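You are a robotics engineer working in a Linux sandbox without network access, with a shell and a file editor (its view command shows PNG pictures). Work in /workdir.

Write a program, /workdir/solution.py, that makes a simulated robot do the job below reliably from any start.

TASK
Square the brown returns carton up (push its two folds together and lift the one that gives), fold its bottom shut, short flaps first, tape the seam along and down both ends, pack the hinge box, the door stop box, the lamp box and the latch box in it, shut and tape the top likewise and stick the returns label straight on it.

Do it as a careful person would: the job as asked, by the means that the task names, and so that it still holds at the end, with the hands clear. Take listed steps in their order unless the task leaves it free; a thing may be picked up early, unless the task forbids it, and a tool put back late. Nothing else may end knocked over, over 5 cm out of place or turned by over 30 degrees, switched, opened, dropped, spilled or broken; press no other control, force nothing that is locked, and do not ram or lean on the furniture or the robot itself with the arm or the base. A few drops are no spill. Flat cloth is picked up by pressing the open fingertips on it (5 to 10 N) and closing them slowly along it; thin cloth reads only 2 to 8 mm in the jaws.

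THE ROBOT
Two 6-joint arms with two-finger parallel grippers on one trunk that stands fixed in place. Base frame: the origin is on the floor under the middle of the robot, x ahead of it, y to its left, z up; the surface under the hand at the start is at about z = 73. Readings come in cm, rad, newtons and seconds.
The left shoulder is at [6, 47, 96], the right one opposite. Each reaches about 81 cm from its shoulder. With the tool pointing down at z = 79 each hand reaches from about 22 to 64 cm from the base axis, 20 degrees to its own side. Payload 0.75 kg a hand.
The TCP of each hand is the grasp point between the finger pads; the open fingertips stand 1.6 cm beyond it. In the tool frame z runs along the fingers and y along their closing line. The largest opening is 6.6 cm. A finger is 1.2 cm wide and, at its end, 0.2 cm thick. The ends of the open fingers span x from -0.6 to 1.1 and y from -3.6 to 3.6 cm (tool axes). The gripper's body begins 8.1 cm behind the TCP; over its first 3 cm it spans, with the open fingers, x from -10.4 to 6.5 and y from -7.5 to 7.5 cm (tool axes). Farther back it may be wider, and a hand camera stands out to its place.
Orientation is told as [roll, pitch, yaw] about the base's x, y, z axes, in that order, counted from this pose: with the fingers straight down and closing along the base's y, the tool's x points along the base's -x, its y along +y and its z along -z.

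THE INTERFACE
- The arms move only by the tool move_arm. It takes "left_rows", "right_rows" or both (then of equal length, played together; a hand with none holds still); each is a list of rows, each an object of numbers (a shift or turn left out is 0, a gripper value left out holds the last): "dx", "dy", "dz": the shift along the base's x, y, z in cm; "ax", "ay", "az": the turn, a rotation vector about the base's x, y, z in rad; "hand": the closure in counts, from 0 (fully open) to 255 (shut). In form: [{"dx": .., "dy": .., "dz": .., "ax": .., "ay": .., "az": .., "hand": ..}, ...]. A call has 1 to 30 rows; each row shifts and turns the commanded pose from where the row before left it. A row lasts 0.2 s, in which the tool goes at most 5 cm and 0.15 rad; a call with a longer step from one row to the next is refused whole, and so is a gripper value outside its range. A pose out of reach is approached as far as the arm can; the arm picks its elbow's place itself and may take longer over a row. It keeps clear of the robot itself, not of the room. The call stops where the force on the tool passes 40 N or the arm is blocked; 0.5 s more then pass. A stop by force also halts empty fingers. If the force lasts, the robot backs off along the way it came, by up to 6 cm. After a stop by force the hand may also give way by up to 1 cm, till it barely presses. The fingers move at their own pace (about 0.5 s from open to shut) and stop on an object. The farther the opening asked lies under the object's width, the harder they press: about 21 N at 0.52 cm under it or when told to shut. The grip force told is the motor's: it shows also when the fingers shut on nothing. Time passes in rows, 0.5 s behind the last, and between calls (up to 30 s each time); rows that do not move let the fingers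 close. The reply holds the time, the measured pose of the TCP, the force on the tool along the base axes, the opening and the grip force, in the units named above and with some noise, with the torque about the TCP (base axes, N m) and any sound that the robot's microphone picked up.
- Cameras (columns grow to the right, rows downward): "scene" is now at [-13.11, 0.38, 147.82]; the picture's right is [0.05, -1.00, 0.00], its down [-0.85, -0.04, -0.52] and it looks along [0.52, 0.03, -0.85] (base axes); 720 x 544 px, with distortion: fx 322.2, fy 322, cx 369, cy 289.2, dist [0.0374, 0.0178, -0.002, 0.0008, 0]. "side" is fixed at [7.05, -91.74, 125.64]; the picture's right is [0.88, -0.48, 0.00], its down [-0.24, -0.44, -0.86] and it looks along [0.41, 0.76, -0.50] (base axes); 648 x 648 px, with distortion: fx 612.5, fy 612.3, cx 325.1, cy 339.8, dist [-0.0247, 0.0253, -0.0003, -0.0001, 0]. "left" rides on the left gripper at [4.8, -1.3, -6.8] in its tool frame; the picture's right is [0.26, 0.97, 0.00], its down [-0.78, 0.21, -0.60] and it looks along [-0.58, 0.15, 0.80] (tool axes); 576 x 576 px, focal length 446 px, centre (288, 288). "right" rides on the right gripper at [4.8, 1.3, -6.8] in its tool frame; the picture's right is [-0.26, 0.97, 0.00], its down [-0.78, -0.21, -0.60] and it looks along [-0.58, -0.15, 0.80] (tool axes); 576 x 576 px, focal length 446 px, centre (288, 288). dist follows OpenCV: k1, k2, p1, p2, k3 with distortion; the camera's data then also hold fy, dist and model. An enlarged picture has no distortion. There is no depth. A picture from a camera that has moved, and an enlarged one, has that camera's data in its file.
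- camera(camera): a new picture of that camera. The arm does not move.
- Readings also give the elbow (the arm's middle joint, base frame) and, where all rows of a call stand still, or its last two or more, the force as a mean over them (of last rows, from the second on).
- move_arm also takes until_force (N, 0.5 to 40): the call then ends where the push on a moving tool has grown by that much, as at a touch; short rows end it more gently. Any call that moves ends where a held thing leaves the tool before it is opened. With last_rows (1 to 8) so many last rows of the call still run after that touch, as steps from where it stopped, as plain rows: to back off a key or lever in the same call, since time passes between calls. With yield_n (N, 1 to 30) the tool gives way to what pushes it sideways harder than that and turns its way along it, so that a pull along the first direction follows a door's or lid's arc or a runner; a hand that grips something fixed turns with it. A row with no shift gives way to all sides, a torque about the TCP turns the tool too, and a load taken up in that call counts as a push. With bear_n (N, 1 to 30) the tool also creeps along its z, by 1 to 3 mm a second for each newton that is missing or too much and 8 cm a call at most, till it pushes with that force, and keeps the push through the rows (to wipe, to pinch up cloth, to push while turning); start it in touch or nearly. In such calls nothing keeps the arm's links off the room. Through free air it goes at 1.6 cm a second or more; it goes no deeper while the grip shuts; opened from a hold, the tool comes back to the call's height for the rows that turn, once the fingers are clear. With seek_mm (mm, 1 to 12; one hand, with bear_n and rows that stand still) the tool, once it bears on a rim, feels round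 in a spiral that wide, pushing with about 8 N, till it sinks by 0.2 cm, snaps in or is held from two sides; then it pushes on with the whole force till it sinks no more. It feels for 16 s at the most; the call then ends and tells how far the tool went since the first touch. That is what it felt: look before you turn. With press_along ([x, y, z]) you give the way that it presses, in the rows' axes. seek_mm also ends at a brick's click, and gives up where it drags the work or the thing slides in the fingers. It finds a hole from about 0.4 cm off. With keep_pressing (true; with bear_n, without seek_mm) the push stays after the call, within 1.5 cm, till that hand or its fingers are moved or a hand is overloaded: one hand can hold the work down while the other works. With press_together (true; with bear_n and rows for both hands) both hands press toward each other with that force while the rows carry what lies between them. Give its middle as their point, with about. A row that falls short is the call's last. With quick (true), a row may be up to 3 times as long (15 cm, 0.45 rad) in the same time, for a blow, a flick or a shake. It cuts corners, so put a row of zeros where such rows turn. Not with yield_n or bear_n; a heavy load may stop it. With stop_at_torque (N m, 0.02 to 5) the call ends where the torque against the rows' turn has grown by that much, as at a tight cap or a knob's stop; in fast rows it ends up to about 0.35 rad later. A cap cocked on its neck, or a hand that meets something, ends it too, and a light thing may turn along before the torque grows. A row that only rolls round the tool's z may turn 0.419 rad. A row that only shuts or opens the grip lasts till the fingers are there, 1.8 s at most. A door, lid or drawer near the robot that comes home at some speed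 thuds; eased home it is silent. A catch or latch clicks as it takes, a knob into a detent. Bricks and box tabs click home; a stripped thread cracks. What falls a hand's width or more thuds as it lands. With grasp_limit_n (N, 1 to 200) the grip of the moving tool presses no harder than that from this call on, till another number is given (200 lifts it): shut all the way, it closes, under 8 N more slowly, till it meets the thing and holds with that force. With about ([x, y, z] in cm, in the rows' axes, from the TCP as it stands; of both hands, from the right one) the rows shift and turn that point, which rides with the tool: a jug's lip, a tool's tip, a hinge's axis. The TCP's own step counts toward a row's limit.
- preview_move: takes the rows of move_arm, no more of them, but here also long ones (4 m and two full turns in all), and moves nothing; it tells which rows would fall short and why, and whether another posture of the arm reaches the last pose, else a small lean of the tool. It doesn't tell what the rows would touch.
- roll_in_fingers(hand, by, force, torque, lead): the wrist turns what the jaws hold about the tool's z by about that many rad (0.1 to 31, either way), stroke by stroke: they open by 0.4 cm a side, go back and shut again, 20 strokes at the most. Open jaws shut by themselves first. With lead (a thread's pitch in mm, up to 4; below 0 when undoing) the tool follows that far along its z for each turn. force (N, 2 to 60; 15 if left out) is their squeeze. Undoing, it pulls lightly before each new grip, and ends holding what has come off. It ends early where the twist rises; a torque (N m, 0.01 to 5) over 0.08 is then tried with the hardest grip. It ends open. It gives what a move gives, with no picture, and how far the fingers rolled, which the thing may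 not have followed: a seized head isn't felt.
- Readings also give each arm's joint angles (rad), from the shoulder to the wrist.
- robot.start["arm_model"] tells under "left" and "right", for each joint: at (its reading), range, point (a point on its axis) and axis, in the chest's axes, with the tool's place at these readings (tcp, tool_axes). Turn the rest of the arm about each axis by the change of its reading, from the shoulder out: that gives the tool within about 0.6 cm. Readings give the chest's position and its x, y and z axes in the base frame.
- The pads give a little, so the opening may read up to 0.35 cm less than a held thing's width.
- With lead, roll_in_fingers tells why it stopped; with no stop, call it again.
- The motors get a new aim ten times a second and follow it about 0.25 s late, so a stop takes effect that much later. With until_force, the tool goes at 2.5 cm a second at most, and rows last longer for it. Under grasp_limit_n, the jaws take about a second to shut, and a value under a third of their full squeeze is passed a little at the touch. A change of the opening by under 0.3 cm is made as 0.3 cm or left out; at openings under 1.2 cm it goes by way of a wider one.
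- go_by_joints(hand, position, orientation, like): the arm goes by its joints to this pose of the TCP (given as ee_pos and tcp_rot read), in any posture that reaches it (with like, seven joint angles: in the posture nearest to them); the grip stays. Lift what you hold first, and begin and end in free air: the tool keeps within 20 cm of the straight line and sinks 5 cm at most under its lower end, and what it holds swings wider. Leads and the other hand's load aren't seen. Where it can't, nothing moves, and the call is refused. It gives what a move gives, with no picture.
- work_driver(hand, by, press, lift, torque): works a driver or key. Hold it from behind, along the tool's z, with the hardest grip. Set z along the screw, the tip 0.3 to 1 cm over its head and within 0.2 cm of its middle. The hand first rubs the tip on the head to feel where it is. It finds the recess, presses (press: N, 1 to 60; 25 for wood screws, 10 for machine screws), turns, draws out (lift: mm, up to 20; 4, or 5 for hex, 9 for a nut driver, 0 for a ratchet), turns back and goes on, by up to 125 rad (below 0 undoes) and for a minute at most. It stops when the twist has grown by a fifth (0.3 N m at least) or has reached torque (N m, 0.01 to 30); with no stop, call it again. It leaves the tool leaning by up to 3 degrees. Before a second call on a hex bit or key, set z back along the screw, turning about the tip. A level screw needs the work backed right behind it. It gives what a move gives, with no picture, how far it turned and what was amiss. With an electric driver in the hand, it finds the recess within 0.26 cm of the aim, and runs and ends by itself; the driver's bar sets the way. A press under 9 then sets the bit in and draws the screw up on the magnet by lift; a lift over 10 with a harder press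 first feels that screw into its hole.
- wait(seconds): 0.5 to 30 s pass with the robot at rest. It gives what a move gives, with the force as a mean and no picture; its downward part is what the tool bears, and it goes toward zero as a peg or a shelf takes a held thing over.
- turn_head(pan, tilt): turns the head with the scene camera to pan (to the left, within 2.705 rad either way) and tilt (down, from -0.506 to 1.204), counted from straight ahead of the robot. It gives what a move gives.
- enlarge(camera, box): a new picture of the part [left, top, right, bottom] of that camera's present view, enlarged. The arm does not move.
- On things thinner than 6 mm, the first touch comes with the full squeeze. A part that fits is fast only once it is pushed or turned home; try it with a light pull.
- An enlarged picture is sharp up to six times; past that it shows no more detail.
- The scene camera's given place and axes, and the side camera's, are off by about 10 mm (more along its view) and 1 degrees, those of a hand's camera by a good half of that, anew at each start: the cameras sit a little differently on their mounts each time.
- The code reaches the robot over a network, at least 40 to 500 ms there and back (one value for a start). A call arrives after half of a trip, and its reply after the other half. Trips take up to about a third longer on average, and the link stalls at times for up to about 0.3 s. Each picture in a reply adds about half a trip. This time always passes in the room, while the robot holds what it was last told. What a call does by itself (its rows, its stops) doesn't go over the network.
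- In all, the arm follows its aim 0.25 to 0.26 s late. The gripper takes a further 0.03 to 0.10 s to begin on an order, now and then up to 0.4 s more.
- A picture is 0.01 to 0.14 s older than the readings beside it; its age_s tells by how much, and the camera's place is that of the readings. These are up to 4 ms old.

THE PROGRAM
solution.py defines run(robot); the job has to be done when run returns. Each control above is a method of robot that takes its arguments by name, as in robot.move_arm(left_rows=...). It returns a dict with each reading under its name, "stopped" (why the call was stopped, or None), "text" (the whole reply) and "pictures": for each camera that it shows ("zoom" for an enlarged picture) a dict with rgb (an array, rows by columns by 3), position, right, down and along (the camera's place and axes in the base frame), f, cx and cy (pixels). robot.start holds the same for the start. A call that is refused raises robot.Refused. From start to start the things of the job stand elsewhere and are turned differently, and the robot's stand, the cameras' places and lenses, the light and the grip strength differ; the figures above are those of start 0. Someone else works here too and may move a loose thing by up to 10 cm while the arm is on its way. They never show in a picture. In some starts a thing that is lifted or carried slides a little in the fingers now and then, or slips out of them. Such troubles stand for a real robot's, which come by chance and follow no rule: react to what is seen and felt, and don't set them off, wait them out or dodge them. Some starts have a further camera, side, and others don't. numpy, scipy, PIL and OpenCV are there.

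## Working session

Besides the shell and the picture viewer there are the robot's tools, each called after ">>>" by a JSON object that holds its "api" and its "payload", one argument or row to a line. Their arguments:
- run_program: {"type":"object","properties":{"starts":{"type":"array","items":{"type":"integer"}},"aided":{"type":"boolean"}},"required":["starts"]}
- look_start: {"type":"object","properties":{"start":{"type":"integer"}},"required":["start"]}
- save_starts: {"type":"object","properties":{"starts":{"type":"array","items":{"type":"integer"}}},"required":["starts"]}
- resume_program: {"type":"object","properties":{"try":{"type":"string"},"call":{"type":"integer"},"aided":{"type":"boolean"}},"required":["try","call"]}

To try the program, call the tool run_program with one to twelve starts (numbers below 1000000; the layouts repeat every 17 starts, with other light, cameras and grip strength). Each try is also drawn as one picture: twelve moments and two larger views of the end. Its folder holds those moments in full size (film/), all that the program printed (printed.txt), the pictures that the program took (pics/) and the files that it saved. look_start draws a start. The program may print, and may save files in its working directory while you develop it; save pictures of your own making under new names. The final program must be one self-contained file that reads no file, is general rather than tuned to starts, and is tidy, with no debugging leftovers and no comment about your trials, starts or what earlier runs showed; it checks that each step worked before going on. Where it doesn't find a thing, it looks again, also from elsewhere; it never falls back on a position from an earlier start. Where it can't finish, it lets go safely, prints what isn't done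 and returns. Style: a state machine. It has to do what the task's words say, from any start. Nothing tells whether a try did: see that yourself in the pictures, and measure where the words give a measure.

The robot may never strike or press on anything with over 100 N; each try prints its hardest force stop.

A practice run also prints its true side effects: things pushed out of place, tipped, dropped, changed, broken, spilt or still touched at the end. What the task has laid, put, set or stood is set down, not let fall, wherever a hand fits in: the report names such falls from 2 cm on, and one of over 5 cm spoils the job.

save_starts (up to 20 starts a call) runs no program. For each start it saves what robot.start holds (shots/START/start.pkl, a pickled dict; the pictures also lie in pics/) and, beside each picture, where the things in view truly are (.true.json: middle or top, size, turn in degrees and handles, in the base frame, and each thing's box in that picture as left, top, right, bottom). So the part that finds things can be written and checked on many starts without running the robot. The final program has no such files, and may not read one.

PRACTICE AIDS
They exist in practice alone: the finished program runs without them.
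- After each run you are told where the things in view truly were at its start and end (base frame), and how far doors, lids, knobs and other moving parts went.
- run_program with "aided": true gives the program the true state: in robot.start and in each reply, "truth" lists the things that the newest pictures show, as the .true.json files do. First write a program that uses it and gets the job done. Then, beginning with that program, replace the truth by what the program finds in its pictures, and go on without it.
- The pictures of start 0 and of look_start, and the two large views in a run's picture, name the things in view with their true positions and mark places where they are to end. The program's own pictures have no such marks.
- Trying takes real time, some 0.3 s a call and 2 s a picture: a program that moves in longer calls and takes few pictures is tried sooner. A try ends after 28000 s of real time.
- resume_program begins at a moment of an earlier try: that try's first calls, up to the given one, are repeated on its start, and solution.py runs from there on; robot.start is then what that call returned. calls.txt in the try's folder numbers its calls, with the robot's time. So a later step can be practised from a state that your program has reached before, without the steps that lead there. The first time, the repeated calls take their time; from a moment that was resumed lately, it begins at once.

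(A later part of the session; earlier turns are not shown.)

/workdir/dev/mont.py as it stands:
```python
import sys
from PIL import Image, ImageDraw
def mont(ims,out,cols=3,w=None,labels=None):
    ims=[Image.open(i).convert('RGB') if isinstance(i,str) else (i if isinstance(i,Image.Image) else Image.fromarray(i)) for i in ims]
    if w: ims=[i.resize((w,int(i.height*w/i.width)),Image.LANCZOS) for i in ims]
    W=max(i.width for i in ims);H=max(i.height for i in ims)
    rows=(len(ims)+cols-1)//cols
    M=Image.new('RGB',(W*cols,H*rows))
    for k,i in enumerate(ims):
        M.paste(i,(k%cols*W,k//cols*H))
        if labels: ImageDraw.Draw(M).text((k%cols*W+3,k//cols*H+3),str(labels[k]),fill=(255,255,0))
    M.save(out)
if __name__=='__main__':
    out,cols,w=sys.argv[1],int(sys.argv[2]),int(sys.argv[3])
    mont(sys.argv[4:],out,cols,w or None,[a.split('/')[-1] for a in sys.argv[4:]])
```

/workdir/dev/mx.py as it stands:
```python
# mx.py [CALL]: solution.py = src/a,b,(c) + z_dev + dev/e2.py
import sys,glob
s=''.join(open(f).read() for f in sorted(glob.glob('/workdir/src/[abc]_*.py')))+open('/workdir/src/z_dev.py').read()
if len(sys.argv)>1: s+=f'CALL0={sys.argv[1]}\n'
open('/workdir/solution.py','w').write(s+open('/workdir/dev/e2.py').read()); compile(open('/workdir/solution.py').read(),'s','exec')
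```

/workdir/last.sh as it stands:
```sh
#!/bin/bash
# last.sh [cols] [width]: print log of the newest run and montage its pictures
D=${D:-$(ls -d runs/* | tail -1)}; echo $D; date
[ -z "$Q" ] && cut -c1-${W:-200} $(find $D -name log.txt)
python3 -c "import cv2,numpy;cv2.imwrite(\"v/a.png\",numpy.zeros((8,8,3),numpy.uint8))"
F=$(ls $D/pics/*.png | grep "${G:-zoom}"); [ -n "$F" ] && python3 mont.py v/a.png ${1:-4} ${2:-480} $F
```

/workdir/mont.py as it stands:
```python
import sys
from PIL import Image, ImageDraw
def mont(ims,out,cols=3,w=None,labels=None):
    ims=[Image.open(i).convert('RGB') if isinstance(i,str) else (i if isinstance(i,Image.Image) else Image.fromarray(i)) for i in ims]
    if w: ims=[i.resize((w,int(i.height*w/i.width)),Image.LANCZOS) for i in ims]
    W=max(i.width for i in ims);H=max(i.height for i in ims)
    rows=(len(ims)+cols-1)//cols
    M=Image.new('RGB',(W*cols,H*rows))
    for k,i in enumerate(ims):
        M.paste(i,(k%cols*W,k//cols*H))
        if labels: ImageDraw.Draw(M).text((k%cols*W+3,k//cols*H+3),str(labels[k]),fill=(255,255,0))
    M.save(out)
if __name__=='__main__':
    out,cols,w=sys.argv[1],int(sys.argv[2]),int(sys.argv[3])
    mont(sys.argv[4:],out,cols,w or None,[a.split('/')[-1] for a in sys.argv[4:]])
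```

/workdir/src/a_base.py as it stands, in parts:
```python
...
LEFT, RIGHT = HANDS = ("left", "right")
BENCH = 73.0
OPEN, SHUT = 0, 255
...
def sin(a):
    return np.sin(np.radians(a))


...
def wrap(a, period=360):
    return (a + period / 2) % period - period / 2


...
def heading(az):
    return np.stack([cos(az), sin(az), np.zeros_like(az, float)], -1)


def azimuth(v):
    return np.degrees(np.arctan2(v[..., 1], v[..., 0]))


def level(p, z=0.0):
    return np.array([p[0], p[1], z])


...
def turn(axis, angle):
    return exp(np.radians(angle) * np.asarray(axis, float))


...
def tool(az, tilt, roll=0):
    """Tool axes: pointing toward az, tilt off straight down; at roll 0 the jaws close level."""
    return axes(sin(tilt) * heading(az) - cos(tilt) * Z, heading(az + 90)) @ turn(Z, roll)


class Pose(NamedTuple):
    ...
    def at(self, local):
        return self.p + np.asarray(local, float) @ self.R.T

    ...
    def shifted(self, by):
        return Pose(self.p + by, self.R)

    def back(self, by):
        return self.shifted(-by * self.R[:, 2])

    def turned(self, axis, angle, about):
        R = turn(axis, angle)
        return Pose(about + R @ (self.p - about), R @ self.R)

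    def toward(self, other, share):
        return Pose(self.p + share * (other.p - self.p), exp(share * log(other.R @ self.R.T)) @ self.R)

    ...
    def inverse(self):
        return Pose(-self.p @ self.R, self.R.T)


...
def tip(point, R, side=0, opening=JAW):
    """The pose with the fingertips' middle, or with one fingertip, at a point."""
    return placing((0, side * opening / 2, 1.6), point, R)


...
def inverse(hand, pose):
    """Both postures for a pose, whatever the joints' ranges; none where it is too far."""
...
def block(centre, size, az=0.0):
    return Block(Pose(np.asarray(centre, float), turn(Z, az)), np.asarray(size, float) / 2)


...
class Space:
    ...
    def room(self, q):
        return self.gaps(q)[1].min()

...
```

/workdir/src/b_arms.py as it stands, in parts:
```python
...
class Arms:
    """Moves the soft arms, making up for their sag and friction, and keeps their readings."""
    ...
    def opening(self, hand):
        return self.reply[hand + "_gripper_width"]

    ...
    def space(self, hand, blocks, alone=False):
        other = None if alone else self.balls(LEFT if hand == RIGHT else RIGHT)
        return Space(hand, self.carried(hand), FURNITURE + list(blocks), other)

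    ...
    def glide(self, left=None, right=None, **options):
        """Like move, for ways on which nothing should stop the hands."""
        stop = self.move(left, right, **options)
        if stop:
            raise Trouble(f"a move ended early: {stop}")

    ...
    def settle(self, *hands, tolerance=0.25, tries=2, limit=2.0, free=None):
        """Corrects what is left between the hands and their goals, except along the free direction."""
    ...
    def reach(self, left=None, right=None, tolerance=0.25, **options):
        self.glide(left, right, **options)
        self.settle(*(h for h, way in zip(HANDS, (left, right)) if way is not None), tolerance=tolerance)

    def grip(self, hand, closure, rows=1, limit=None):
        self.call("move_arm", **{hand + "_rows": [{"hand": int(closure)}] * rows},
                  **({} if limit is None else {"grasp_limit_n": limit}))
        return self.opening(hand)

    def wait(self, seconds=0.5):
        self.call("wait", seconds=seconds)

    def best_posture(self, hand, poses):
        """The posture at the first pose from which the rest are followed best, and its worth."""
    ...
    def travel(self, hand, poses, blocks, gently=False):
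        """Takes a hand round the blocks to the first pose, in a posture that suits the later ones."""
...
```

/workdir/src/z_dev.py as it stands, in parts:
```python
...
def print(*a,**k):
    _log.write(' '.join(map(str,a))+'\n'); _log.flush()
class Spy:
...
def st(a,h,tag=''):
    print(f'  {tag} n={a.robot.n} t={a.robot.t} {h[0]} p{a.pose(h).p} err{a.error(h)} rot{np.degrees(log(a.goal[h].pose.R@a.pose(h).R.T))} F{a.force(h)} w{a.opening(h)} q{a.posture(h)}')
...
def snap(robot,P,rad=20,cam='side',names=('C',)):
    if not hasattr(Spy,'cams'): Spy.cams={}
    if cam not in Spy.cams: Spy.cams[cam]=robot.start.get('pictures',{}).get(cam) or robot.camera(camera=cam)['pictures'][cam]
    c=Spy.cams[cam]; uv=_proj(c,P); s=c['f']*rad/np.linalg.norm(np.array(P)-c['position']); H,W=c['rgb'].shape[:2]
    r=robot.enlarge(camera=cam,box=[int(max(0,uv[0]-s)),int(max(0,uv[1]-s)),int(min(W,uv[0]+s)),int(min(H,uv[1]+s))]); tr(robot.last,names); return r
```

```bash
cd /workdir && sed -i 's#D=$(ls -d runs/\* | tail -1)#D=${D:-$(ls -d runs/* | tail -1)}#' last.sh && W=220 ./last.sh 4 400; tail -3 $(ls -d runs/* | tail -1)/calls.txt
```

```text
runs/064_start14
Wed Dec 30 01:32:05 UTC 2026
  travel n=330 t=357.1 l p[ 27.8 -11.4  87.2] err[ 0.1 -0.  -0.1] rot[-0.   0.   0.1] F[-1.7  6.8  3.1] w6.59 q[ 1.2  0.8  1.8  0.1 -0.9 -0. ]
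  travel n=333 t=361.8 r p[ 41.  -42.2  87.2] err[ 0.  -0.1 -0.1] rot[-0.5  0.   0. ] F[1.4 0.1 2.4] w6.58 q[-0.3  0.8  1.6  0.9  1.9 -2.6]
  near n=337 t=365.4 l p[ 28.8 -13.5  87. ] err[-0.1  0.1  0.1] rot[0.  0.9 0.5] F[-2.7  6.8  4.4] w3.99 q[ 1.2  0.8  1.6  0.1 -0.8 -0.1]
  near n=337 t=365.4 r p[ 40.2 -40.1  87.1] err[-0.  -0.1  0. ] rot[-0.4  0.2  0. ] F[ 6.5 -2.  -5.1] w3.98 q[-0.3  0.8  1.7  1.   1.9 -2.6]
   T Bb:90 Bw:89 C:[29.8, -29.7, 89.7] y-67.0 t90 z[83.7, 95.8]  Fb:90 Lb:90 Lt:-1 Lw:91 Rb:90 Rt:1 Rw:91
  up n=341 t=369.4 l p[ 29.3 -14.8  88.9] err[0. 0. 0.] rot[0. 0. 0.] F[-1.3  2.4 -6.8] w3.98 q[ 1.2  0.8  1.6  0.1 -0.7 -0.1]
  up n=341 t=369.4 r p[ 40.1 -40.1  91.3] err[0. 0. 0.] rot[0. 0. 0.] F[ 10.  -10.5  -5.7] w3.99 q[-0.3  0.7  1.8  1.   1.9 -2.6]
   T Bb:90 C:[39.7, -25.7, 95.9] y-69.0 t161 z[93.9, 98.0]  Fb:90 Ft:1 Lb:90 Lt:-1 Lw:91 Rb:90 Rt:1 Rw:91
  rolled n=343 t=373.7 l p[ 36.6 -12.3  89.3] err[0. 0. 0.] rot[0. 0. 0.] F[-8.6 15.3  3.2] w4.0 q[ 1.   0.8  1.5 -0.2 -0.8  1.7]
  rolled n=343 t=373.7 r p[ 46.5 -37.7  90.4] err[0. 0. 0.] rot[0. 0. 0.] F[-5.1 -8.8  1. ] w4.0 q[-0.2  0.9  1.4  1.1  2.  -0.8]
down 5.144999999999996
   T Bb:90 Bw:89 C:[42.4, -24.7, 90.7] y-70.0 t179 z[90.4, 91.0]  Fb:90 Ft:1 Lb:90 Lt:-1 Lw:91 Rb:90 Rt:1 Rw:91
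  down n=345 t=376.4 l p[ 37.5 -11.9  83.9] err[0. 0. 0.] rot[0. 0. 0.] F[-6.8 16.7  7.6] w3.92 q[ 1.   1.   1.5 -0.2 -0.9  1.7]
  down n=345 t=376.4 r p[ 46.5 -37.7  84.7] err[0. 0. 0.] rot[0. 0. 0.] F[-2.3 -9.8  4. ] w3.98 q[-0.2  1.   1.3  1.1  2.  -0.9]
   T Bb:90 C:[42.3, -24.2, 90.5] y-69.0 t180 z[90.4, 90.7]  Fb:90 Ft:1 Lb:90 Lt:-1 Lw:91 Rb:90 Rt:1 Rw:91
  off n=347 t=377.4 l p[35.2 -9.1 85.3] err[ 0.8  0.9 -1.3] rot[1.3 1.2 1.1] F[ 3.1 -6.9 -6.4] w3.99 q[ 1.   0.9  1.7 -0.2 -1.   1.7]
  off n=347 t=377.4 r p[ 47.8 -39.5  85. ] err[ 0.4 -1.9 -0.3] rot[-0.1  0.5 -2.9] F[-8.5  1.5  4.4] w3.98 q[-0.2  1.1  1.2  1.1  2.1 -0.9]
C {'centre': [42.3, -24.2, 90.5]}
C right wall {'centre': [46.6, -35.5, 81.8], 'axis': [0.93, 0.36, 0.0], 'pivot': [46.6, -35.4, 90.4]}
C left wall {'centre': [37.9, -12.8, 81.9], 'axis': [0.93, 0.36, 0.0], 'pivot': [37.9, -12.8, 73.3]}
C left top flap {'centre': [29.5, -15.9, 81.9], 'axis': [0.0, -0.01, 1.0], 'pivot': [33.5, -14.4, 81.9]}
C right top flap {'centre': [38.2, -38.7, 81.9], 'axis': [0.0, 0.01, -1.0], 'pivot': [42.3, -37.2, 81.9]}
C right bottom flap {'centre': [49.4, -29.8, 81.9], 'axis': [0.0, -0.01, 1.0], 'pivot': [51.0, -33.8, 81.9]}
C left bottom flap {'centre': [43.8, -15.1, 81.8], 'axis': [0.0, 0.01, -1.0], 'pivot': [42.2, -11.1, 81.9]}
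C front bottom flap {'centre': [47.0, -22.4, 86.2], 'axis': [-0.36, 0.93, 0.0], 'pivot': [47.0, -22.4, 90.5]}
C back bottom flap {'centre': [46.9, -22.2, 77.5], 'axis': [0.36, -0.93, 0.0], 'pivot': [46.9, -22.2, 73.2]}
C front top flap {'centre': [33.5, -27.6, 90.4], 'axis': [0.36, -0.93, 0.0], 'pivot': [37.6, -26.0, 90.5]}
345 376.4 s enlarge
346 377.4 s move_arm
347 377.5 s enlarge
```

View /workdir/v/a.png

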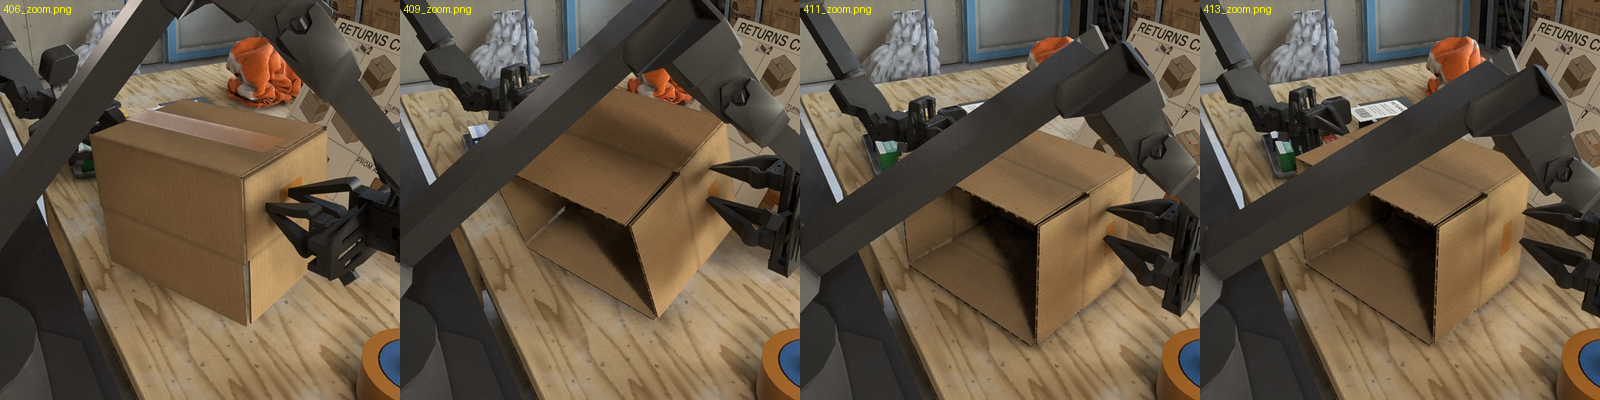

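```bash
cd /workdir
cat > dev/e2.py <<'E'
def run(robot):
  try:
    robot=Spy(robot); a=Arms(robot) if 'left_ee_pos' in robot.start else None
    if a is None: robot.start=robot.wait(seconds=.5); a=Arms(robot)
    robot.camera(camera='scene'); T=robot.T
    e=heading(T['C']['yaw']); m=np.cross(Z,e); C=np.array(T['C']['centre'])
    things=[block((36.4,18.5,76),(20,15,6.5),-95),block((54.5,15.7,76.7),(12,12,7.6)),block((43.5,-57,76),(30,12,6),10)]
    lying=[block(level(C-4.1*m,81.8),(24.4,19,17.5),azimuth(e))]
    a.travel(LEFT,Pose(np.array([32,30,100.]),tool(-30,25)),things+lying); st(a,LEFT)
    a.grip(RIGHT,OPEN)
    E=C-13.55*m; c1=np.array([41,-25,0.]); e1=heading(-62); m1=np.cross(Z,e1)
    hold0=Pose(E,np.stack([e,m,Z],1)); hold1=Pose(c1+8.5*m1+92.1*Z,turn(e1,-90)@np.stack([e1,m1,Z],1))
    best=None
    for skew in(0,-15,-30,-45):
      for roll in(90,-90):
        g=tip(E+2.4*m,tool(azimuth(m)+skew,88,roll)); rel=hold0.inverse()@g
        way=[g.back(6),g]+[hold0.toward(hold1,f).shifted((2+3.5*sin(180*f))*Z)@rel for f in np.linspace(0,1,7)]+[hold1@rel]
        q,w=a.best_posture(RIGHT,way)
        print(skew,roll,q,w,None if q is None else a.space(RIGHT,things+lying).room(q))
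        if q is not None and(best is None or w+skew*.002>best[0]): best=(w+skew*.002,way)
    way=best[1]
    a.travel(RIGHT,way,things+lying); st(a,RIGHT)
    a.reach(right=way[1]); a.grip(RIGHT,SHUT); st(a,RIGHT); snap(robot,c1+85*Z,26)
    a.glide(right=way[2:6]); snap(robot,c1+85*Z,26)
    a.glide(right=way[6:-1]); snap(robot,c1+85*Z,26)
    a.reach(right=way[-1],step=.7); st(a,RIGHT); snap(robot,c1+85*Z,26)
    a.grip(RIGHT,OPEN); a.glide(right=way[-1].shifted(6*Z)); snap(robot,c1+85*Z,26); st(a,RIGHT)
  except Exception: print(traceback.format_exc())
E
python3 dev/mx.py 346
```

```text
(no output)
```

>>> {"api": "resume_program", "payload": {
  "try": "064_start14",
  "call": 346,
  "aided": true
}}

```text
start 14: the program ran to its end; ended at 389 s after 8 calls; force stops 0; side effects: none; picture: runs/065_start14/film.png
truly, at the start (base frame, cm): brown returns carton middle [42.0, -11.8, 73.2], turned -90.0 degrees; hinge box middle [32.9, 24.1, 74.9], turned -95.0 degrees; brown returns carton inside top [37.5, -11.8, 81.8], turned -90.0 degrees; door stop box middle [31.9, 13.9, 75.4], turned -95.0 degrees; lamp box middle [40.7, 23.3, 76.3], turned -95.0 degrees; latch box middle [39.9, 13.1, 75.1], turned -95.0 degrees; returns label middle [51.9, 15.7, 80.5], turned -90.0 degrees; brown returns carton left bottom flap middle [33.0, -8.3, 73.9], turned to 0.0 degrees (shut 90.0, open 0.0); brown returns carton front bottom flap middle [32.6, -11.8, 73.2], turned to 0.0 degrees (shut 90.0, open 0.0); brown returns carton left wall middle [42.0, -8.3, 73.9], turned to 2.0 degrees (shut 90.0, open 0.0); brown returns carton back bottom flap middle [32.6, -28.8, 74.2], turned to 0.0 degrees (shut 90.0, open 0.0); brown returns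 carton back wall middle [42.0, -28.8, 74.2], turned to 178.0 degrees (shut 90.0, open 0.0); brown returns carton left top flap middle [51.0, -8.3, 73.9], turned to 0.0 degrees (shut 90.0, open 0.0); brown returns carton front top flap middle [51.4, -11.8, 73.2], turned to 0.0 degrees (shut 90.0, open 0.0); brown returns carton right bottom flap middle [33.0, -32.3, 73.5], turned to -0.0 degrees (shut 90.0, open 0.0); spares tray middle [36.4, 18.5, 73.6], turned -95.0 degrees
truly, at the end (base frame, cm): brown returns carton middle [42.3, -24.2, 90.5], turned -69.0 degrees; hinge box middle [32.9, 24.1, 74.9], turned -95.0 degrees; door stop box middle [31.9, 13.9, 75.4], turned -95.0 degrees; lamp box middle [40.7, 23.3, 76.3], turned -95.0 degrees; latch box middle [39.9, 13.1, 75.1], turned -95.0 degrees; returns label middle [51.9, 15.7, 80.5], turned -90.0 degrees; brown returns carton front top flap middle [33.5, -27.6, 90.4], turned to 1.3 degrees (shut 90.0, open 0.0); brown returns carton left top flap middle [29.5, -15.9, 81.9], turned to -0.7 degrees (shut 90.0, open 0.0); spares tray middle [36.4, 18.5, 73.6], turned -95.0 degrees; brown returns carton right top flap middle [38.2, -38.7, 81.9], turned to 0.9 degrees (shut 90.0, open 0.0); brown returns carton back top flap middle [33.5, -27.4, 73.3], turned to 1.1 degrees (shut 90.0, open 0.0); label feeder middle [54.5, 15.7, 76.7], turned -90.0 degrees; brown returns carton left wall middle [37.9, -12.8, 81.9], turned to 90.7 degrees (shut 90.0, open 0.0); brown returns carton front bottom flap middle [47.0, -22.4, 86.2], turned to 90.1 degrees (shut 90.0, open 0.0); brown returns carton right wall middle [46.6, -35.5, 81.8], turned to 90.7 degrees (shut 90.0, open 0.0); brown returns carton back wall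 middle [42.2, -24.0, 73.2], turned to 89.3 degrees (shut 90.0, open 0.0)
truly, parts that move: brown returns carton left bottom flap turns from 90 (shut) to 0 (open) degrees: 0 at the start, 0 to 90 on the way, 89.9 at the end; brown returns carton front bottom flap turns from 90 (shut) to 0 (open) degrees: 0 at the start, 0 to 90.2 on the way, 90.1 at the end; brown returns carton left wall turns from 90 (shut) to 0 (open) degrees: 2 at the start, 2 to 90.7 on the way, 90.7 at the end; brown returns carton back bottom flap turns from 90 (shut) to 0 (open) degrees: 0 at the start, 0 to 90.2 on the way, 90.2 at the end; brown returns carton back wall turns from 90 (shut) to 0 (open) degrees: 178 at the start, 89.3 to 178 on the way, 89.3 at the end; brown returns carton left top flap turns from 90 (shut) to 0 (open) degrees: 0 at the start, -1 to 0 on the way, -0.7 at the end; brown returns carton front top flap turns from 90 (shut) to 0 (open) degrees: 0 at the start, 0 to 1.4 on the way, 1.3 at the end; brown returns carton right bottom flap turns from 90 (shut) to 0 (open) degrees: -0 at the start, -0 to 90 on the way, 89.9 at the end
```

```bash
cd /workdir && W=220 ./last.sh 5 380; tail -3 $(ls -d runs/* | tail -1)/calls.txt
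```

```text
runs/065_start14
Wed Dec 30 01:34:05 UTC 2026
   n=349 t=381.1 l p[ 31.9  29.8 100.1] err[ 0.1  0.2 -0.1] rot[ 0.5 -0.   0.7] F[ 4.5 -3.9  1.6] w3.99 q[ 0.6 -0.4  2.2 -0.   0.9  0.1]
0 90 None -inf None
0 -90 [ 1.6  0.5  3.  -1.9  1.7  1.9] -0.20384964555399787 -0.0031144354701466703
-15 90 [ 1.7  0.4  2.8  1.6 -1.5  1.6] -0.08247192491498842 -0.0031144354701466703
-15 -90 [ 1.7  0.4  2.8 -1.6  1.5  1.6] 0.07063654993438212 -0.0031144354701466703
-30 90 [ 1.6  0.4  2.5  1.8 -1.6  1.4] 0.016011264396655234 -0.0031144354701324595
-30 -90 [ 1.6  0.4  2.5 -1.4  1.6  1.4] 0.21983794708942486 -0.0031144354701324595
-45 90 [ 1.5  0.5  2.3  2.  -1.7  1.2] -0.07599921414099942 -0.0031144354701324595
-45 -90 [ 1.5  0.5  2.3 -1.2  1.7  1.2] 0.23629847533504747 -0.0031144354701324595
Traceback (most recent call last):
  File "solution.py", line 363, in call
    self.reply = getattr(self.robot, name)(**arguments)
                 ~~~~~~~~~~~~~~~~~~~~~~~~~^^^^^^^^^^^^^
  File "solution.py", line 546, in f
    s.n+=1; r=getattr(s.robot,name)(**k); s.note(r)
              ~~~~~~~~~~~~~~~~~~~~~^^^^^
Refused: it found no way there; nothing moved

During handling of the above exception, another exception occurred:

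Traceback (most recent call last):
  File "solution.py", line 589, in run
    a.travel(RIGHT,way,things+lying); st(a,RIGHT)
    ~~~~~~~~^^^^^^^^^^^^^^^^^^^^^^^^
  File "solution.py", line 497, in travel
    self.swing(hand, q)
    ~~~~~~~~~~^^^^^^^^^
  File "solution.py", line 504, in swing
    stop = self.call("go_by_joints", hand=hand, position=aim.p.tolist(), like=np.insert(command, 2, 0).tolist(),
  File "solution.py", line 365, in call
    raise Trouble(f"{name} was refused: {refusal}")
<run_path>.Trouble: go_by_joints was refused: it found no way there; nothing moved

351 385.4 s go_by_joints
352 387.3 s go_by_joints
353 389.1 s go_by_joints
```

View /workdir/v/a.png

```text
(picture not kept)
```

```bash
cd /workdir && python3 - <<'E'
s=open('dev/e2.py').read()
s=s.replace("""g=tip(E+2.4*m,tool(azimuth(m)+skew,88,roll)); rel=hold0.inverse()@g
        way=[g.back(6),g]+""","""g=tip(E+2.4*m,tool(azimuth(m)+skew,90,roll)); rel=hold0.inverse()@g; g=g.turned(e,-15,g.p)
        way=[g.back(5),g]+""").replace("for f in np.linspace(0,1,7)]","for f in np.linspace(.15,1,7)]").replace("for skew in(0,-15,-30,-45)","for skew in(0,-15,-30)")
open('dev/e2.py','w').write(s)
E
python3 dev/mx.py 346
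```

```text
(no output)
```

>>> {"api": "resume_program", "payload": {
  "try": "064_start14",
  "call": 346,
  "aided": true
}}

```text
start 14: the program ran to its end; ended at 406 s after 24 calls; force stops 0; side effects: none; picture: runs/066_start14/film.png
truly, at the start (base frame, cm): brown returns carton middle [42.0, -11.8, 73.2], turned -90.0 degrees; hinge box middle [32.9, 24.1, 74.9], turned -95.0 degrees; brown returns carton inside top [37.5, -11.8, 81.8], turned -90.0 degrees; door stop box middle [31.9, 13.9, 75.4], turned -95.0 degrees; lamp box middle [40.7, 23.3, 76.3], turned -95.0 degrees; latch box middle [39.9, 13.1, 75.1], turned -95.0 degrees; returns label middle [51.9, 15.7, 80.5], turned -90.0 degrees; brown returns carton left bottom flap middle [33.0, -8.3, 73.9], turned to 0.0 degrees (shut 90.0, open 0.0); brown returns carton front bottom flap middle [32.6, -11.8, 73.2], turned to 0.0 degrees (shut 90.0, open 0.0); brown returns carton left wall middle [42.0, -8.3, 73.9], turned to 2.0 degrees (shut 90.0, open 0.0); brown returns carton back bottom flap middle [32.6, -28.8, 74.2], turned to 0.0 degrees (shut 90.0, open 0.0); brown returns carton back wall middle [42.0, -28.8, 74.2], turned to 178.0 degrees (shut 90.0, open 0.0); brown returns carton left top flap middle [51.0, -8.3, 73.9], turned to 0.0 degrees (shut 90.0, open 0.0); brown returns carton front top flap middle [51.4, -11.8, 73.2], turned to 0.0 degrees (shut 90.0, open 0.0); brown returns carton right bottom flap middle [33.0, -32.3, 73.5], turned to -0.0 degrees (shut 90.0, open 0.0); spares tray middle [36.4, 18.5, 73.6], turned -95.0 degrees
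truly, at the end (base frame, cm): brown returns carton middle [48.1, -20.5, 78.2], turned -64.0 degrees; hinge box middle [32.9, 24.1, 74.9], turned -95.0 degrees; brown returns carton inside top [40.3, -24.3, 73.8], turned -64.0 degrees; door stop box middle [31.9, 13.9, 75.4], turned -95.0 degrees; lamp box middle [40.7, 23.3, 76.3], turned -95.0 degrees; latch box middle [39.9, 13.1, 75.1], turned -95.0 degrees; returns label middle [51.9, 15.7, 80.5], turned -90.0 degrees; brown returns carton front top flap middle [48.1, -20.5, 87.6], turned to 1.0 degrees (shut 90.0, open 0.0); brown returns carton right top flap middle [45.5, -35.1, 87.2], turned to 0.9 degrees (shut 90.0, open 0.0); brown returns carton left top flap middle [34.9, -13.1, 87.2], turned to -0.7 degrees (shut 90.0, open 0.0); brown returns carton back top flap middle [32.4, -27.8, 87.6], turned to 0.6 degrees (shut 90.0, open 0.0); brown returns carton right wall middle [45.5, -35.2, 78.2], turned to 90.7 degrees (shut 90.0, open 0.0); brown returns carton front bottom flap middle [44.2, -22.4, 73.2], turned to 90.1 degrees (shut 90.0, open 0.0); brown returns carton left wall middle [35.0, -13.2, 78.2], turned to 90.7 degrees (shut 90.0, open 0.0); brown returns carton back wall middle [32.4, -27.8, 78.2], turned to 89.3 degrees (shut 90.0, open 0.0); brown returns carton right bottom flap middle [43.7, -31.2, 73.6], turned to 89.9 degrees (shut 90.0, open 0.0)
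truly, parts that move: brown returns carton left bottom flap turns from 90 (shut) to 0 (open) degrees: 0 at the start, 0 to 89.9 on the way, 89.9 at the end; brown returns carton front bottom flap turns from 90 (shut) to 0 (open) degrees: 0 at the start, 0 to 90.1 on the way, 90.1 at the end; brown returns carton left wall turns from 90 (shut) to 0 (open) degrees: 2 at the start, 2 to 90.7 on the way, 90.7 at the end; brown returns carton back bottom flap turns from 90 (shut) to 0 (open) degrees: 0 at the start, 0 to 90.2 on the way, 90.2 at the end; brown returns carton back wall turns from 90 (shut) to 0 (open) degrees: 178 at the start, 89.3 to 178 on the way, 89.3 at the end; brown returns carton left top flap turns from 90 (shut) to 0 (open) degrees: 0 at the start, -0.7 to 0 on the way, -0.7 at the end; brown returns carton front top flap turns from 90 (shut) to 0 (open) degrees: 0 at the start, -3.6 to 1.3 on the way, 1 at the end; brown returns carton right bottom flap turns from 90 (shut) to 0 (open) degrees: -0 at the start, -0 to 89.9 on the way, 89.9 at the end
```

```bash
cd /workdir && W=220 ./last.sh 5 380; tail -3 $(ls -d runs/* | tail -1)/calls.txt
```

```text
runs/066_start14
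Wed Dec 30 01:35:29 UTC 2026
   n=349 t=381.1 l p[ 31.9  29.8 100.1] err[ 0.1  0.2 -0.1] rot[ 0.5 -0.   0.7] F[ 4.5 -3.9  1.6] w3.99 q[ 0.6 -0.4  2.2 -0.   0.9  0.1]
0 90 None -inf None
0 -90 [ 1.4 -0.1  3.  -2.1  1.2  1.4] -0.24046599476209496 3.1945072854249097
-15 90 [ 1.6  0.1  2.8  1.5 -1.3  1.2] -0.06618008303803677 2.9866274223397205
-15 -90 [ 1.6  0.1  2.8 -1.6  1.3  1.2] 0.05885567845682754 3.036627422339723
-30 90 [ 1.6  0.2  2.6  1.8 -1.4  1.1] 0.08481717756670337 2.427154502215648
-30 -90 [ 1.6  0.2  2.6 -1.3  1.4  1.1] 0.22057831966864005 2.523747084844556
   n=355 t=391.6 r p[ 25.5 -27.1  91.6] err[-0.  0.  0.] rot[ 0.4  0.2 -0.1] F[0.5 1.8 1.9] w6.58 q[ 1.6  0.2  2.6 -1.3  1.4  1.1]
   n=357 t=393.9 r p[ 30.4 -28.   90.8] err[-0.1  0.1 -0.3] rot[-0.4  1.4 -0.1] F[-1.9 -2.3  7.8] w0.5 q[ 1.3  0.3  2.6 -1.6  1.4  1.1]
   T Bt:1 Bw:89 C:[42.3, -24.2, 90.5] y-69.0 t180 z[90.4, 90.7]  Fb:90 Ft:-2 Lb:90 Lt:-1 Lw:91 Rb:90 Rt:1 Rw:91
   T Bt:1 C:[51.1, -20.4, 90.3] y-68.0 t146 z[87.3, 93.3]  Fb:90 Ft:-3 Lb:90 Lt:-1 Lw:91 Rb:90 Rt:1 Rw:91
   T Bt:1 C:[48.1, -20.6, 79.8] y-64.0 t93 z[74.6, 84.9]  Fb:90 Ft:-4 Lb:90 Lt:-1 Lw:91 Rb:90 Rt:1 Rw:91
   n=366 t=402.2 r p[ 48.3 -20.2  91.4] err[-0.1 -0.1 -0.3] rot[-0.8  1.   0.1] F[ 3.7  6.2 13.9] w0.24 q[ 0.8  0.6  1.2 -0.5  1.4 -1.2]
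   T Bt:1 C:[48.2, -20.5, 78.2] y-64.0 t89 z[73.2, 83.3]  Fb:90 Ft:1 Lb:90 Lt:-1 Lw:91 Rb:90 Rt:1 Rw:91
   T Bt:1 Bw:89 C:[48.1, -20.5, 78.2] y-64.0 t90 z[73.2, 83.3]  Fb:90 Ft:1 Lt:-1 Lw:91 Rb:90 Rt:1 Rw:91
   n=370 t=405.5 r p[ 48.1 -20.5  96.1] err[0.  0.2 1. ] rot[ 0.2 -0.1  0.1] F[-0.4  0.4 -3.5] w6.58 q[ 0.8  0.6  1.1 -0.5  1.6 -1.3]
368 404.3 s move_arm
369 405.5 s move_arm
370 405.5 s enlarge
```

View /workdir/v/a.png

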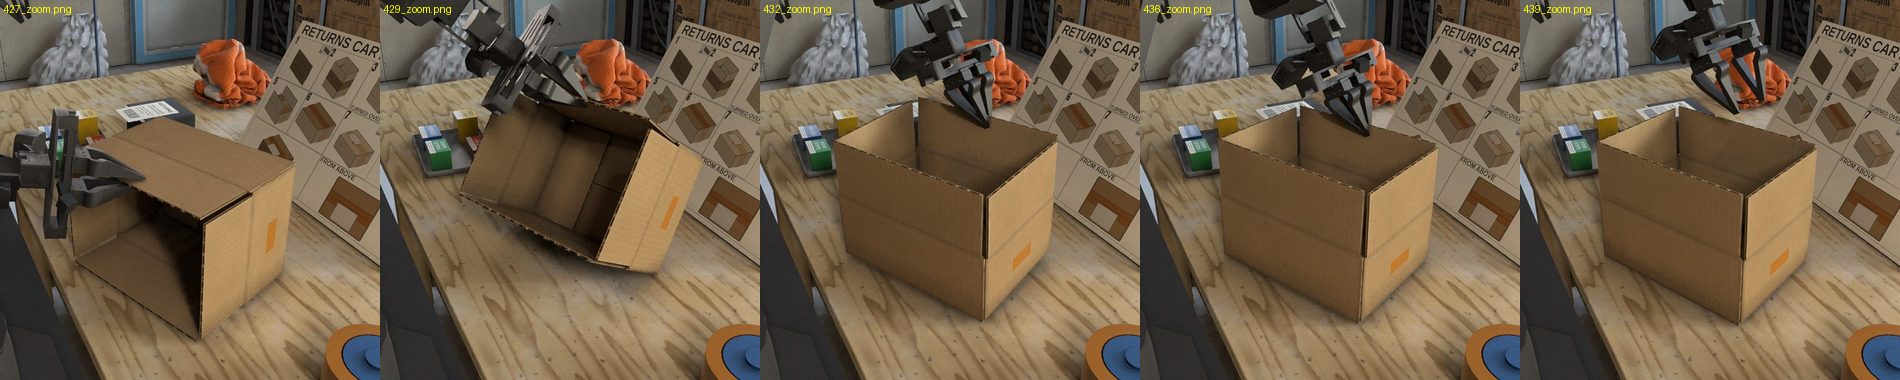

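```bash
cd /workdir
cp dev/e2.py dev/e2_turn2.py; cat > dev/e2.py <<'E'
def run(robot):
  try:
    robot=Spy(robot); a=Arms(robot)
    robot.camera(camera='scene'); T=robot.T
    a.grip(LEFT,OPEN)
    def carton():
        e=heading(T['C']['yaw']); m=np.cross(Z,e); return level(np.array(T['C']['centre'])-8.6*m),e,m
    def things():
        c,e,m=carton(); return [block((36.4,18.5,73.6),(20,15,1.2),-95),block((54.5,15.7,76.7),(12,12,7.6)),block((43.5,-57,76),(30,12,6),10),block(c+82.5*Z,(24.4,17.4,19),azimuth(e))]
    S=np.array([31,-3,BENCH])
    for name,s,t in(('hinge box',-5.2,3.2),('door stop box',-5.2,-3.2),('lamp box',2,3.3),('latch box',2,-3.2)):
        B=T[name]; H=B['size'][2]; foot=Pose(level(B['centre'],B['foot_top_z'][0]),turn(Z,B['yaw'])); up=max(2.3,H-1.8)
        stage=Pose(S,turn(Z,-60)); opts=[]
        for f in(0,180):
            g=Pose(foot.p+up*Z,tool(B['yaw']+f,12)); end=Pose(S+(up+.1)*Z,tool(-60,12)); way=[g.shifted(8*Z),g,g.shifted(8*Z)]
            opts.append((a.best_posture(LEFT,way+[end.shifted(8*Z),end])[1],way,end))
        _,way,end=max(opts,key=lambda o:o[0])
        a.travel(LEFT,way+[end.shifted(8*Z),end],things()); a.reach(left=way[1]); a.grip(LEFT,SHUT,limit=10); st(a,LEFT,'grip'); print(a.reply['left_grasp_force'])
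        a.glide(left=[way[2],end.shifted(8*Z),end.shifted(Z)]); st(a,LEFT); a.settle(LEFT); a.glide(left=end.shifted(-.1*Z),step=.5); a.grip(LEFT,OPEN); a.glide(left=end.shifted(9*Z))
        a.travel(LEFT,Pose(np.array([32,25,95.]),tool(-40,15)),things()); snap(robot,S,15,'scene',(name,))
        robot.camera(camera='scene'); B=T[name]; tilt=28 if s<0 else 5; up=max(2.5,H-1.6); az=wrap(B['yaw']-120,180)+120
        g=Pose(level(B['centre'],BENCH+up),tool(az,tilt)); c,e,m=carton(); sg=np.sign(t)
        F=Pose(c+s*e+t*m+(73.75+up+.55)*Z,turn(e,16*sg)@tool(azimuth(-e),tilt)); print('lean',F.R[:,2]@m*sg)
        F0=F.shifted(-m*((F.at((0,0,-9.4))-c)@m)); rail=np.array([F0.at((x,y,-8.1)) for x in(-3.6,3) for y in(-7.5,7.5)])
        lo=rail[(rail-c)@m*sg<0,2].min(); hi=rail[(rail-c)@m*sg>0,2].min(); print('rail',lo,hi,(F0.p-c)@m)
        path=[F0.shifted((95+up-F0.p[2])*Z),F0.shifted(.8*sg*m+(93-lo)*Z),F0.shifted(.8*sg*m+(90.5-lo)*Z),F0.shifted(-.8*sg*m+(92.8-hi)*Z),F0.shifted(-.8*sg*m+(90.5-hi)*Z),F0.shifted(Z)]
        a.travel(RIGHT,[g.shifted(8*Z),g,g.shifted(20*Z)]+path,things()); a.reach(right=g); a.grip(RIGHT,SHUT,limit=10); st(a,RIGHT,'grip')
        a.reach(right=[g.shifted(20*Z),path[0]]); a.glide(right=path[1:],step=1.2); st(a,RIGHT,'in')
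        a.glide(right=F0.shifted(-.1*Z),step=.5); st(a,RIGHT,'down'); w=a.opening(RIGHT)
        a.grip(RIGHT,255*(1-(w+1.3)/6.6)); a.glide(right=[F0.shifted(8*Z),F0.shifted(19*Z)]); snap(robot,c+82*Z,18,'scene',(name,'C')); robot.camera(camera='right'); a.grip(RIGHT,OPEN)
        print('   in carton',np.array([e,m,Z])@(np.array(T[name]['centre'])-carton()[0]))
        a.travel(RIGHT,Pose(np.array([38,-35,102.]),tool(90,15)),things())
  except Exception: print(traceback.format_exc())
E
python3 dev/mx.py 369
```

```text
(no output)
```

>>> {"api": "resume_program", "payload": {
  "try": "066_start14",
  "call": 369,
  "aided": true
}}

```text
start 14: the program ran to its end; ended at 546 s after 95 calls; force stops 1, the hardest at 40 N; side effects: returns label is still touched; picture: runs/067_start14/film.png
truly, at the start (base frame, cm): brown returns carton middle [42.0, -11.8, 73.2], turned -90.0 degrees; hinge box middle [32.9, 24.1, 74.9], turned -95.0 degrees; brown returns carton inside top [37.5, -11.8, 81.8], turned -90.0 degrees; door stop box middle [31.9, 13.9, 75.4], turned -95.0 degrees; lamp box middle [40.7, 23.3, 76.3], turned -95.0 degrees; latch box middle [39.9, 13.1, 75.1], turned -95.0 degrees; returns label middle [51.9, 15.7, 80.5], turned -90.0 degrees; brown returns carton left bottom flap middle [33.0, -8.3, 73.9], turned to 0.0 degrees (shut 90.0, open 0.0); brown returns carton front bottom flap middle [32.6, -11.8, 73.2], turned to 0.0 degrees (shut 90.0, open 0.0); brown returns carton left wall middle [42.0, -8.3, 73.9], turned to 2.0 degrees (shut 90.0, open 0.0); brown returns carton back bottom flap middle [32.6, -28.8, 74.2], turned to 0.0 degrees (shut 90.0, open 0.0); brown returns carton back wall middle [42.0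, -28.8, 74.2], turned to 178.0 degrees (shut 90.0, open 0.0); brown returns carton left top flap middle [51.0, -8.3, 73.9], turned to 0.0 degrees (shut 90.0, open 0.0); brown returns carton front top flap middle [51.4, -11.8, 73.2], turned to 0.0 degrees (shut 90.0, open 0.0); brown returns carton right bottom flap middle [33.0, -32.3, 73.5], turned to -0.0 degrees (shut 90.0, open 0.0); spares tray middle [36.4, 18.5, 73.6], turned -95.0 degrees
truly, at the end (base frame, cm): brown returns carton middle [49.0, -22.2, 78.2], turned -65.0 degrees; hinge box middle [41.5, -17.9, 75.2], turned -62.0 degrees; brown returns carton inside top [41.1, -25.9, 73.8], turned -65.0 degrees; door stop box middle [35.9, -22.5, 75.7], turned -67.0 degrees; lamp box middle [44.6, -25.7, 76.5], turned -72.0 degrees; latch box middle [41.5, 11.9, 75.1], turned -97.0 degrees; returns label middle [51.9, 15.7, 80.8], turned -90.0 degrees; spares tray middle [38.3, 17.3, 73.6], turned -96.0 degrees; label feeder middle [54.5, 15.7, 76.7], turned -90.0 degrees; brown returns carton back top flap middle [33.2, -29.3, 87.6], turned to 0.6 degrees (shut 90.0, open 0.0); brown returns carton right top flap middle [46.2, -36.7, 87.2], turned to 0.9 degrees (shut 90.0, open 0.0); brown returns carton front top flap middle [48.9, -22.2, 87.6], turned to 0.4 degrees (shut 90.0, open 0.0); brown returns carton back wall middle [33.2, -29.4, 78.2], turned to 89.3 degrees (shut 90.0, open 0.0); brown returns carton left top flap middle [35.9, -14.8, 87.2], turned to 1.4 degrees (shut 90.0, open 0.0); brown returns carton left wall middle [35.9, -14.7, 78.2], turned to 90.7 degrees (shut 90.0, open 0.0); brown returns carton right wall middle [46.3, -36.8, 78.2], turned to 90.7 degrees (shut 90.0,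 open 0.0)
truly, parts that move: brown returns carton left bottom flap turns from 90 (shut) to 0 (open) degrees: 0 at the start, 0 to 89.9 on the way, 89.8 at the end; brown returns carton front bottom flap turns from 90 (shut) to 0 (open) degrees: 0 at the start, 0 to 90.1 on the way, 90.1 at the end; brown returns carton left wall turns from 90 (shut) to 0 (open) degrees: 2 at the start, 2 to 90.7 on the way, 90.7 at the end; brown returns carton back bottom flap turns from 90 (shut) to 0 (open) degrees: 0 at the start, 0 to 90.2 on the way, 90 at the end; brown returns carton back wall turns from 90 (shut) to 0 (open) degrees: 178 at the start, 89.3 to 178 on the way, 89.3 at the end; brown returns carton left top flap turns from 90 (shut) to 0 (open) degrees: 0 at the start, -0.7 to 3.3 on the way, 1.4 at the end; brown returns carton front top flap turns from 90 (shut) to 0 (open) degrees: 0 at the start, -3.6 to 1.3 on the way, 0.4 at the end; brown returns carton right bottom flap turns from 90 (shut) to 0 (open) degrees: -0 at the start, -0 to 89.9 on the way, 89.8 at the end
```

```bash
cd /workdir && G='zoom\|[1-9][0-9][0-9]_right' W=200 ./last.sh 6 320; tail -3 $(ls -d runs/* | tail -1)/calls.txt
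```

```text
runs/067_start14
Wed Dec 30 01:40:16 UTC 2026
  grip n=377 t=415.3 l p[32.8 23.7 75.9] err[ 0.1  0.4 -0.2] rot[0.7 0.  0.1] F[-7.1  5.1 26.1] w4.0 q[ 0.6  0.4  2.2  0.4  0.5 -1.4]
8.4
   n=378 t=420.3 l p[30.8 -2.8 75.7] err[ 0.2 -0.2  0.7] rot[-0.4 -0.1  0.1] F[ 1.1 -0.4  0.9] w3.98 q[ 1.1  0.8  1.3 -0.   0.8  0.1]
   T hinge box:[30.7, -4.0, 74.5] y-64.0 t0 z[73.0, 76.0] 
lean 0.24337333982061896
rail 80.25368871380081 84.38824905105581 2.2877093943138194
  grip n=394 t=437.3 r p[30.8 -3.9 75.4] err[-0.1 -0.1  0.1] rot[-0.1  0.1  0.4] F[-3.2 -2.9  4.3] w3.98 q[ 0.9  0.7  1.7  0.7  0.7 -1.7]
  in n=398 t=447.9 r p[ 40.3 -18.6  78.2] err[-0.1 -0.  -0.4] rot[ 0.2 -0.1 -0.1] F[-5.4 -3.4  1.2] w3.98 q[ 0.5  0.5  2.   1.   0.6 -2.4]
  down n=399 t=449.1 r p[ 40.4 -18.5  77.1] err[-0.2 -0.1 -0.4] rot[ 0.2 -0.1 -0.1] F[-4.1 -2.   0.4] w3.98 q[ 0.5  0.6  2.   1.   0.6 -2.5]
   T Bt:1 Bw:89 C:[49.0, -22.2, 78.2] y-65.0 t90 z[73.2, 83.3]  Fb:90 Ft:0 Lb:90 Lt:1 Lw:91 Rt:1 hinge box:[41.3, -18.2, 75.2] y-66.0 t0 z[73.7, 76.7] 
   in carton [-6.8  3.4 75.2]
  grip n=410 t=462.7 l p[32.6 12.8 75.8] err[ 0.1  0.5 -0.1] rot[ 0.4 -0.2  0. ] F[-6.7  6.  14. ] w4.0 q[ 0.8  0.6  1.9  0.3  0.6 -1.1]
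9.2
   n=411 t=466.6 l p[31.3 -2.9 76.1] err[-0.3 -0.1  0.3] rot[-0.2 -0.1  0.1] F[ 1.7 -1.2  0.6] w3.98 q[ 1.1  0.8  1.3 -0.   0.8  0.1]
   T door stop box:[30.3, -3.1, 75.0] y-60.0 t0 z[73.0, 77.0] 
lean 0.24337333982061912
rail 80.25368871380081 84.38824905105581 -2.2877093943138194
  grip n=424 t=481.5 r p[30.3 -2.9 75.5] err[-0.  -0.2 -0. ] rot[-0.2  0.1 -0.5] F[-3.9 -3.6  2.5] w3.93 q[ 0.9  0.7  1.6  0.7  0.7 -1.7]
  in n=428 t=492.4 r p[ 36.5 -22.1  77.5] err[0.4 0.  0.3] rot[-0.1  0.1  0.4] F[1.3 0.7 2.2] w3.93 q[ 0.4  0.6  1.8  0.6  1.1 -1.8]
  down n=429 t=493.5 r p[ 36.4 -22.2  76.6] err[0.6 0.1 0.1] rot[-0.1 -0.3  0.3] F[-5.1 -4.9  9.8] w3.93 q[ 0.4  0.7  1.8  0.6  1.1 -1.9]
   T Bb:90 Bt:1 Bw:89 C:[49.0, -22.2, 78.2] y-65.0 t90 z[73.2, 83.3]  Fb:90 Ft:0 Lb:90 Lt:1 Lw:91 Rt:1 door stop box:[35.9, -22.5, 75.7] y-67.0 t0 z[73.7, 77.7] 
   in carton [-5.3 -3.4 75.7]
  grip n=439 t=506.4 l p[42.3 22.3 77.2] err[ 0.2 -0.2  0.2] rot[-0.2 -0.5  0.1] F[-3.2  1.8  2.7] w4.33 q[ 0.5  0.6  1.8  0.3  0.7 -1.4]
7.9
   n=440 t=511.4 l p[30.8 -2.9 78. ] err[ 0.2 -0.1  0. ] rot[-0.   0.1  0.5] F[-0.2  0.8  2.3] w4.33 q[ 1.1  0.8  1.3 -0.   0.8  0.1]
   T lamp box:[30.4, -3.5, 75.9] y-63.0 t0 z[73.0, 78.8] 
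lean 0.27458847246092255
rail 83.93797222039608 88.07253255765107 2.581131641132673
  grip n=451 t=524.1 r p[30.3 -3.6 77. ] err[0.1 0.1 0.2] rot[-0.  -0.1 -0.5] F[1.1 2.4 4.4] w4.31 q[ 1.   0.7  1.5  0.1  0.9 -1.1]
  in n=454 t=534.8 r p[ 44.3 -26.8  79.4] err[0.1 0.2 0.1] rot[ 0.1 -0.   0.6] F[-4.7 -2.2  1.6] w4.31 q[ 0.4  0.4  2.   0.2  0.5 -1.7]
  down n=455 t=536.0 r p[ 44.5 -26.6  78.4] err[-0.1  0.1 -0. ] rot[-0.1  0.2  0.5] F[ 0.3 -0.3  2. ] w4.31 q[ 0.5  0.5  2.   0.2  0.4 -1.7]
   T Bt:1 Bw:89 C:[49.0, -22.2, 78.2] y-65.0 t90 z[73.2, 83.3]  Fb:90 Ft:0 Lt:1 Lw:91 Rt:1 Rw:91 lamp box:[44.6, -25.7, 76.5] y-72.0 t4 z[73.4, 79.6] 
   in carton [ 1.3  3.1 76.5]
   ! 464 546.2 ['stopped in row 1 (left hand): the force on the tool passed its limit at 40 N (the readings are from after the stop); the commanded pose is now the measured one']
Traceback (most recent call last):
  File "solution.py", line 585, in run
    a.travel(LEFT,way+[end.shifted(8*Z),end],things()); a.reach(left=way[1]); a.grip(LEFT,SHUT,limit=10); st(a,LEFT,'grip'); print(a.reply['left_grasp_force'])
                                                        ~~~~~~~^^^^^^^^^^^^^
  File "solution.py", line 460, in reach
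    self.settle(*(h for h, way in zip(HANDS, (left, right)) if way is not None), tolerance=tolerance)
    ~~~~~~~~~~~^^^^^^^^^^^^^^^^^^^^^^^^^^^^^^^^^^^^^^^^^^^^^^^^^^^^^^^^^^^^^^^^^^^^^^^^^^^^^^^^^^^^^^
  File "solution.py", line 456, in settle
    self.glide(**{h: self.goal[h] for h in off})
    ~~~~~~~~~~^^^^^^^^^^^^^^^^^^^^^^^^^^^^^^^^^^
  File "solution.py", line 441, in glide
    raise Trouble(f"a move ended early: {stop}")
<run_path>.Trouble: a move ended early: stopped in row 1 (left hand): the force on the tool passed its limit at 40 N (the readings are from after the stop); the commanded pose is now the measured one

462 543.8 s go_by_joints
463 545.1 s move_arm
464 546.2 s move_arm
```

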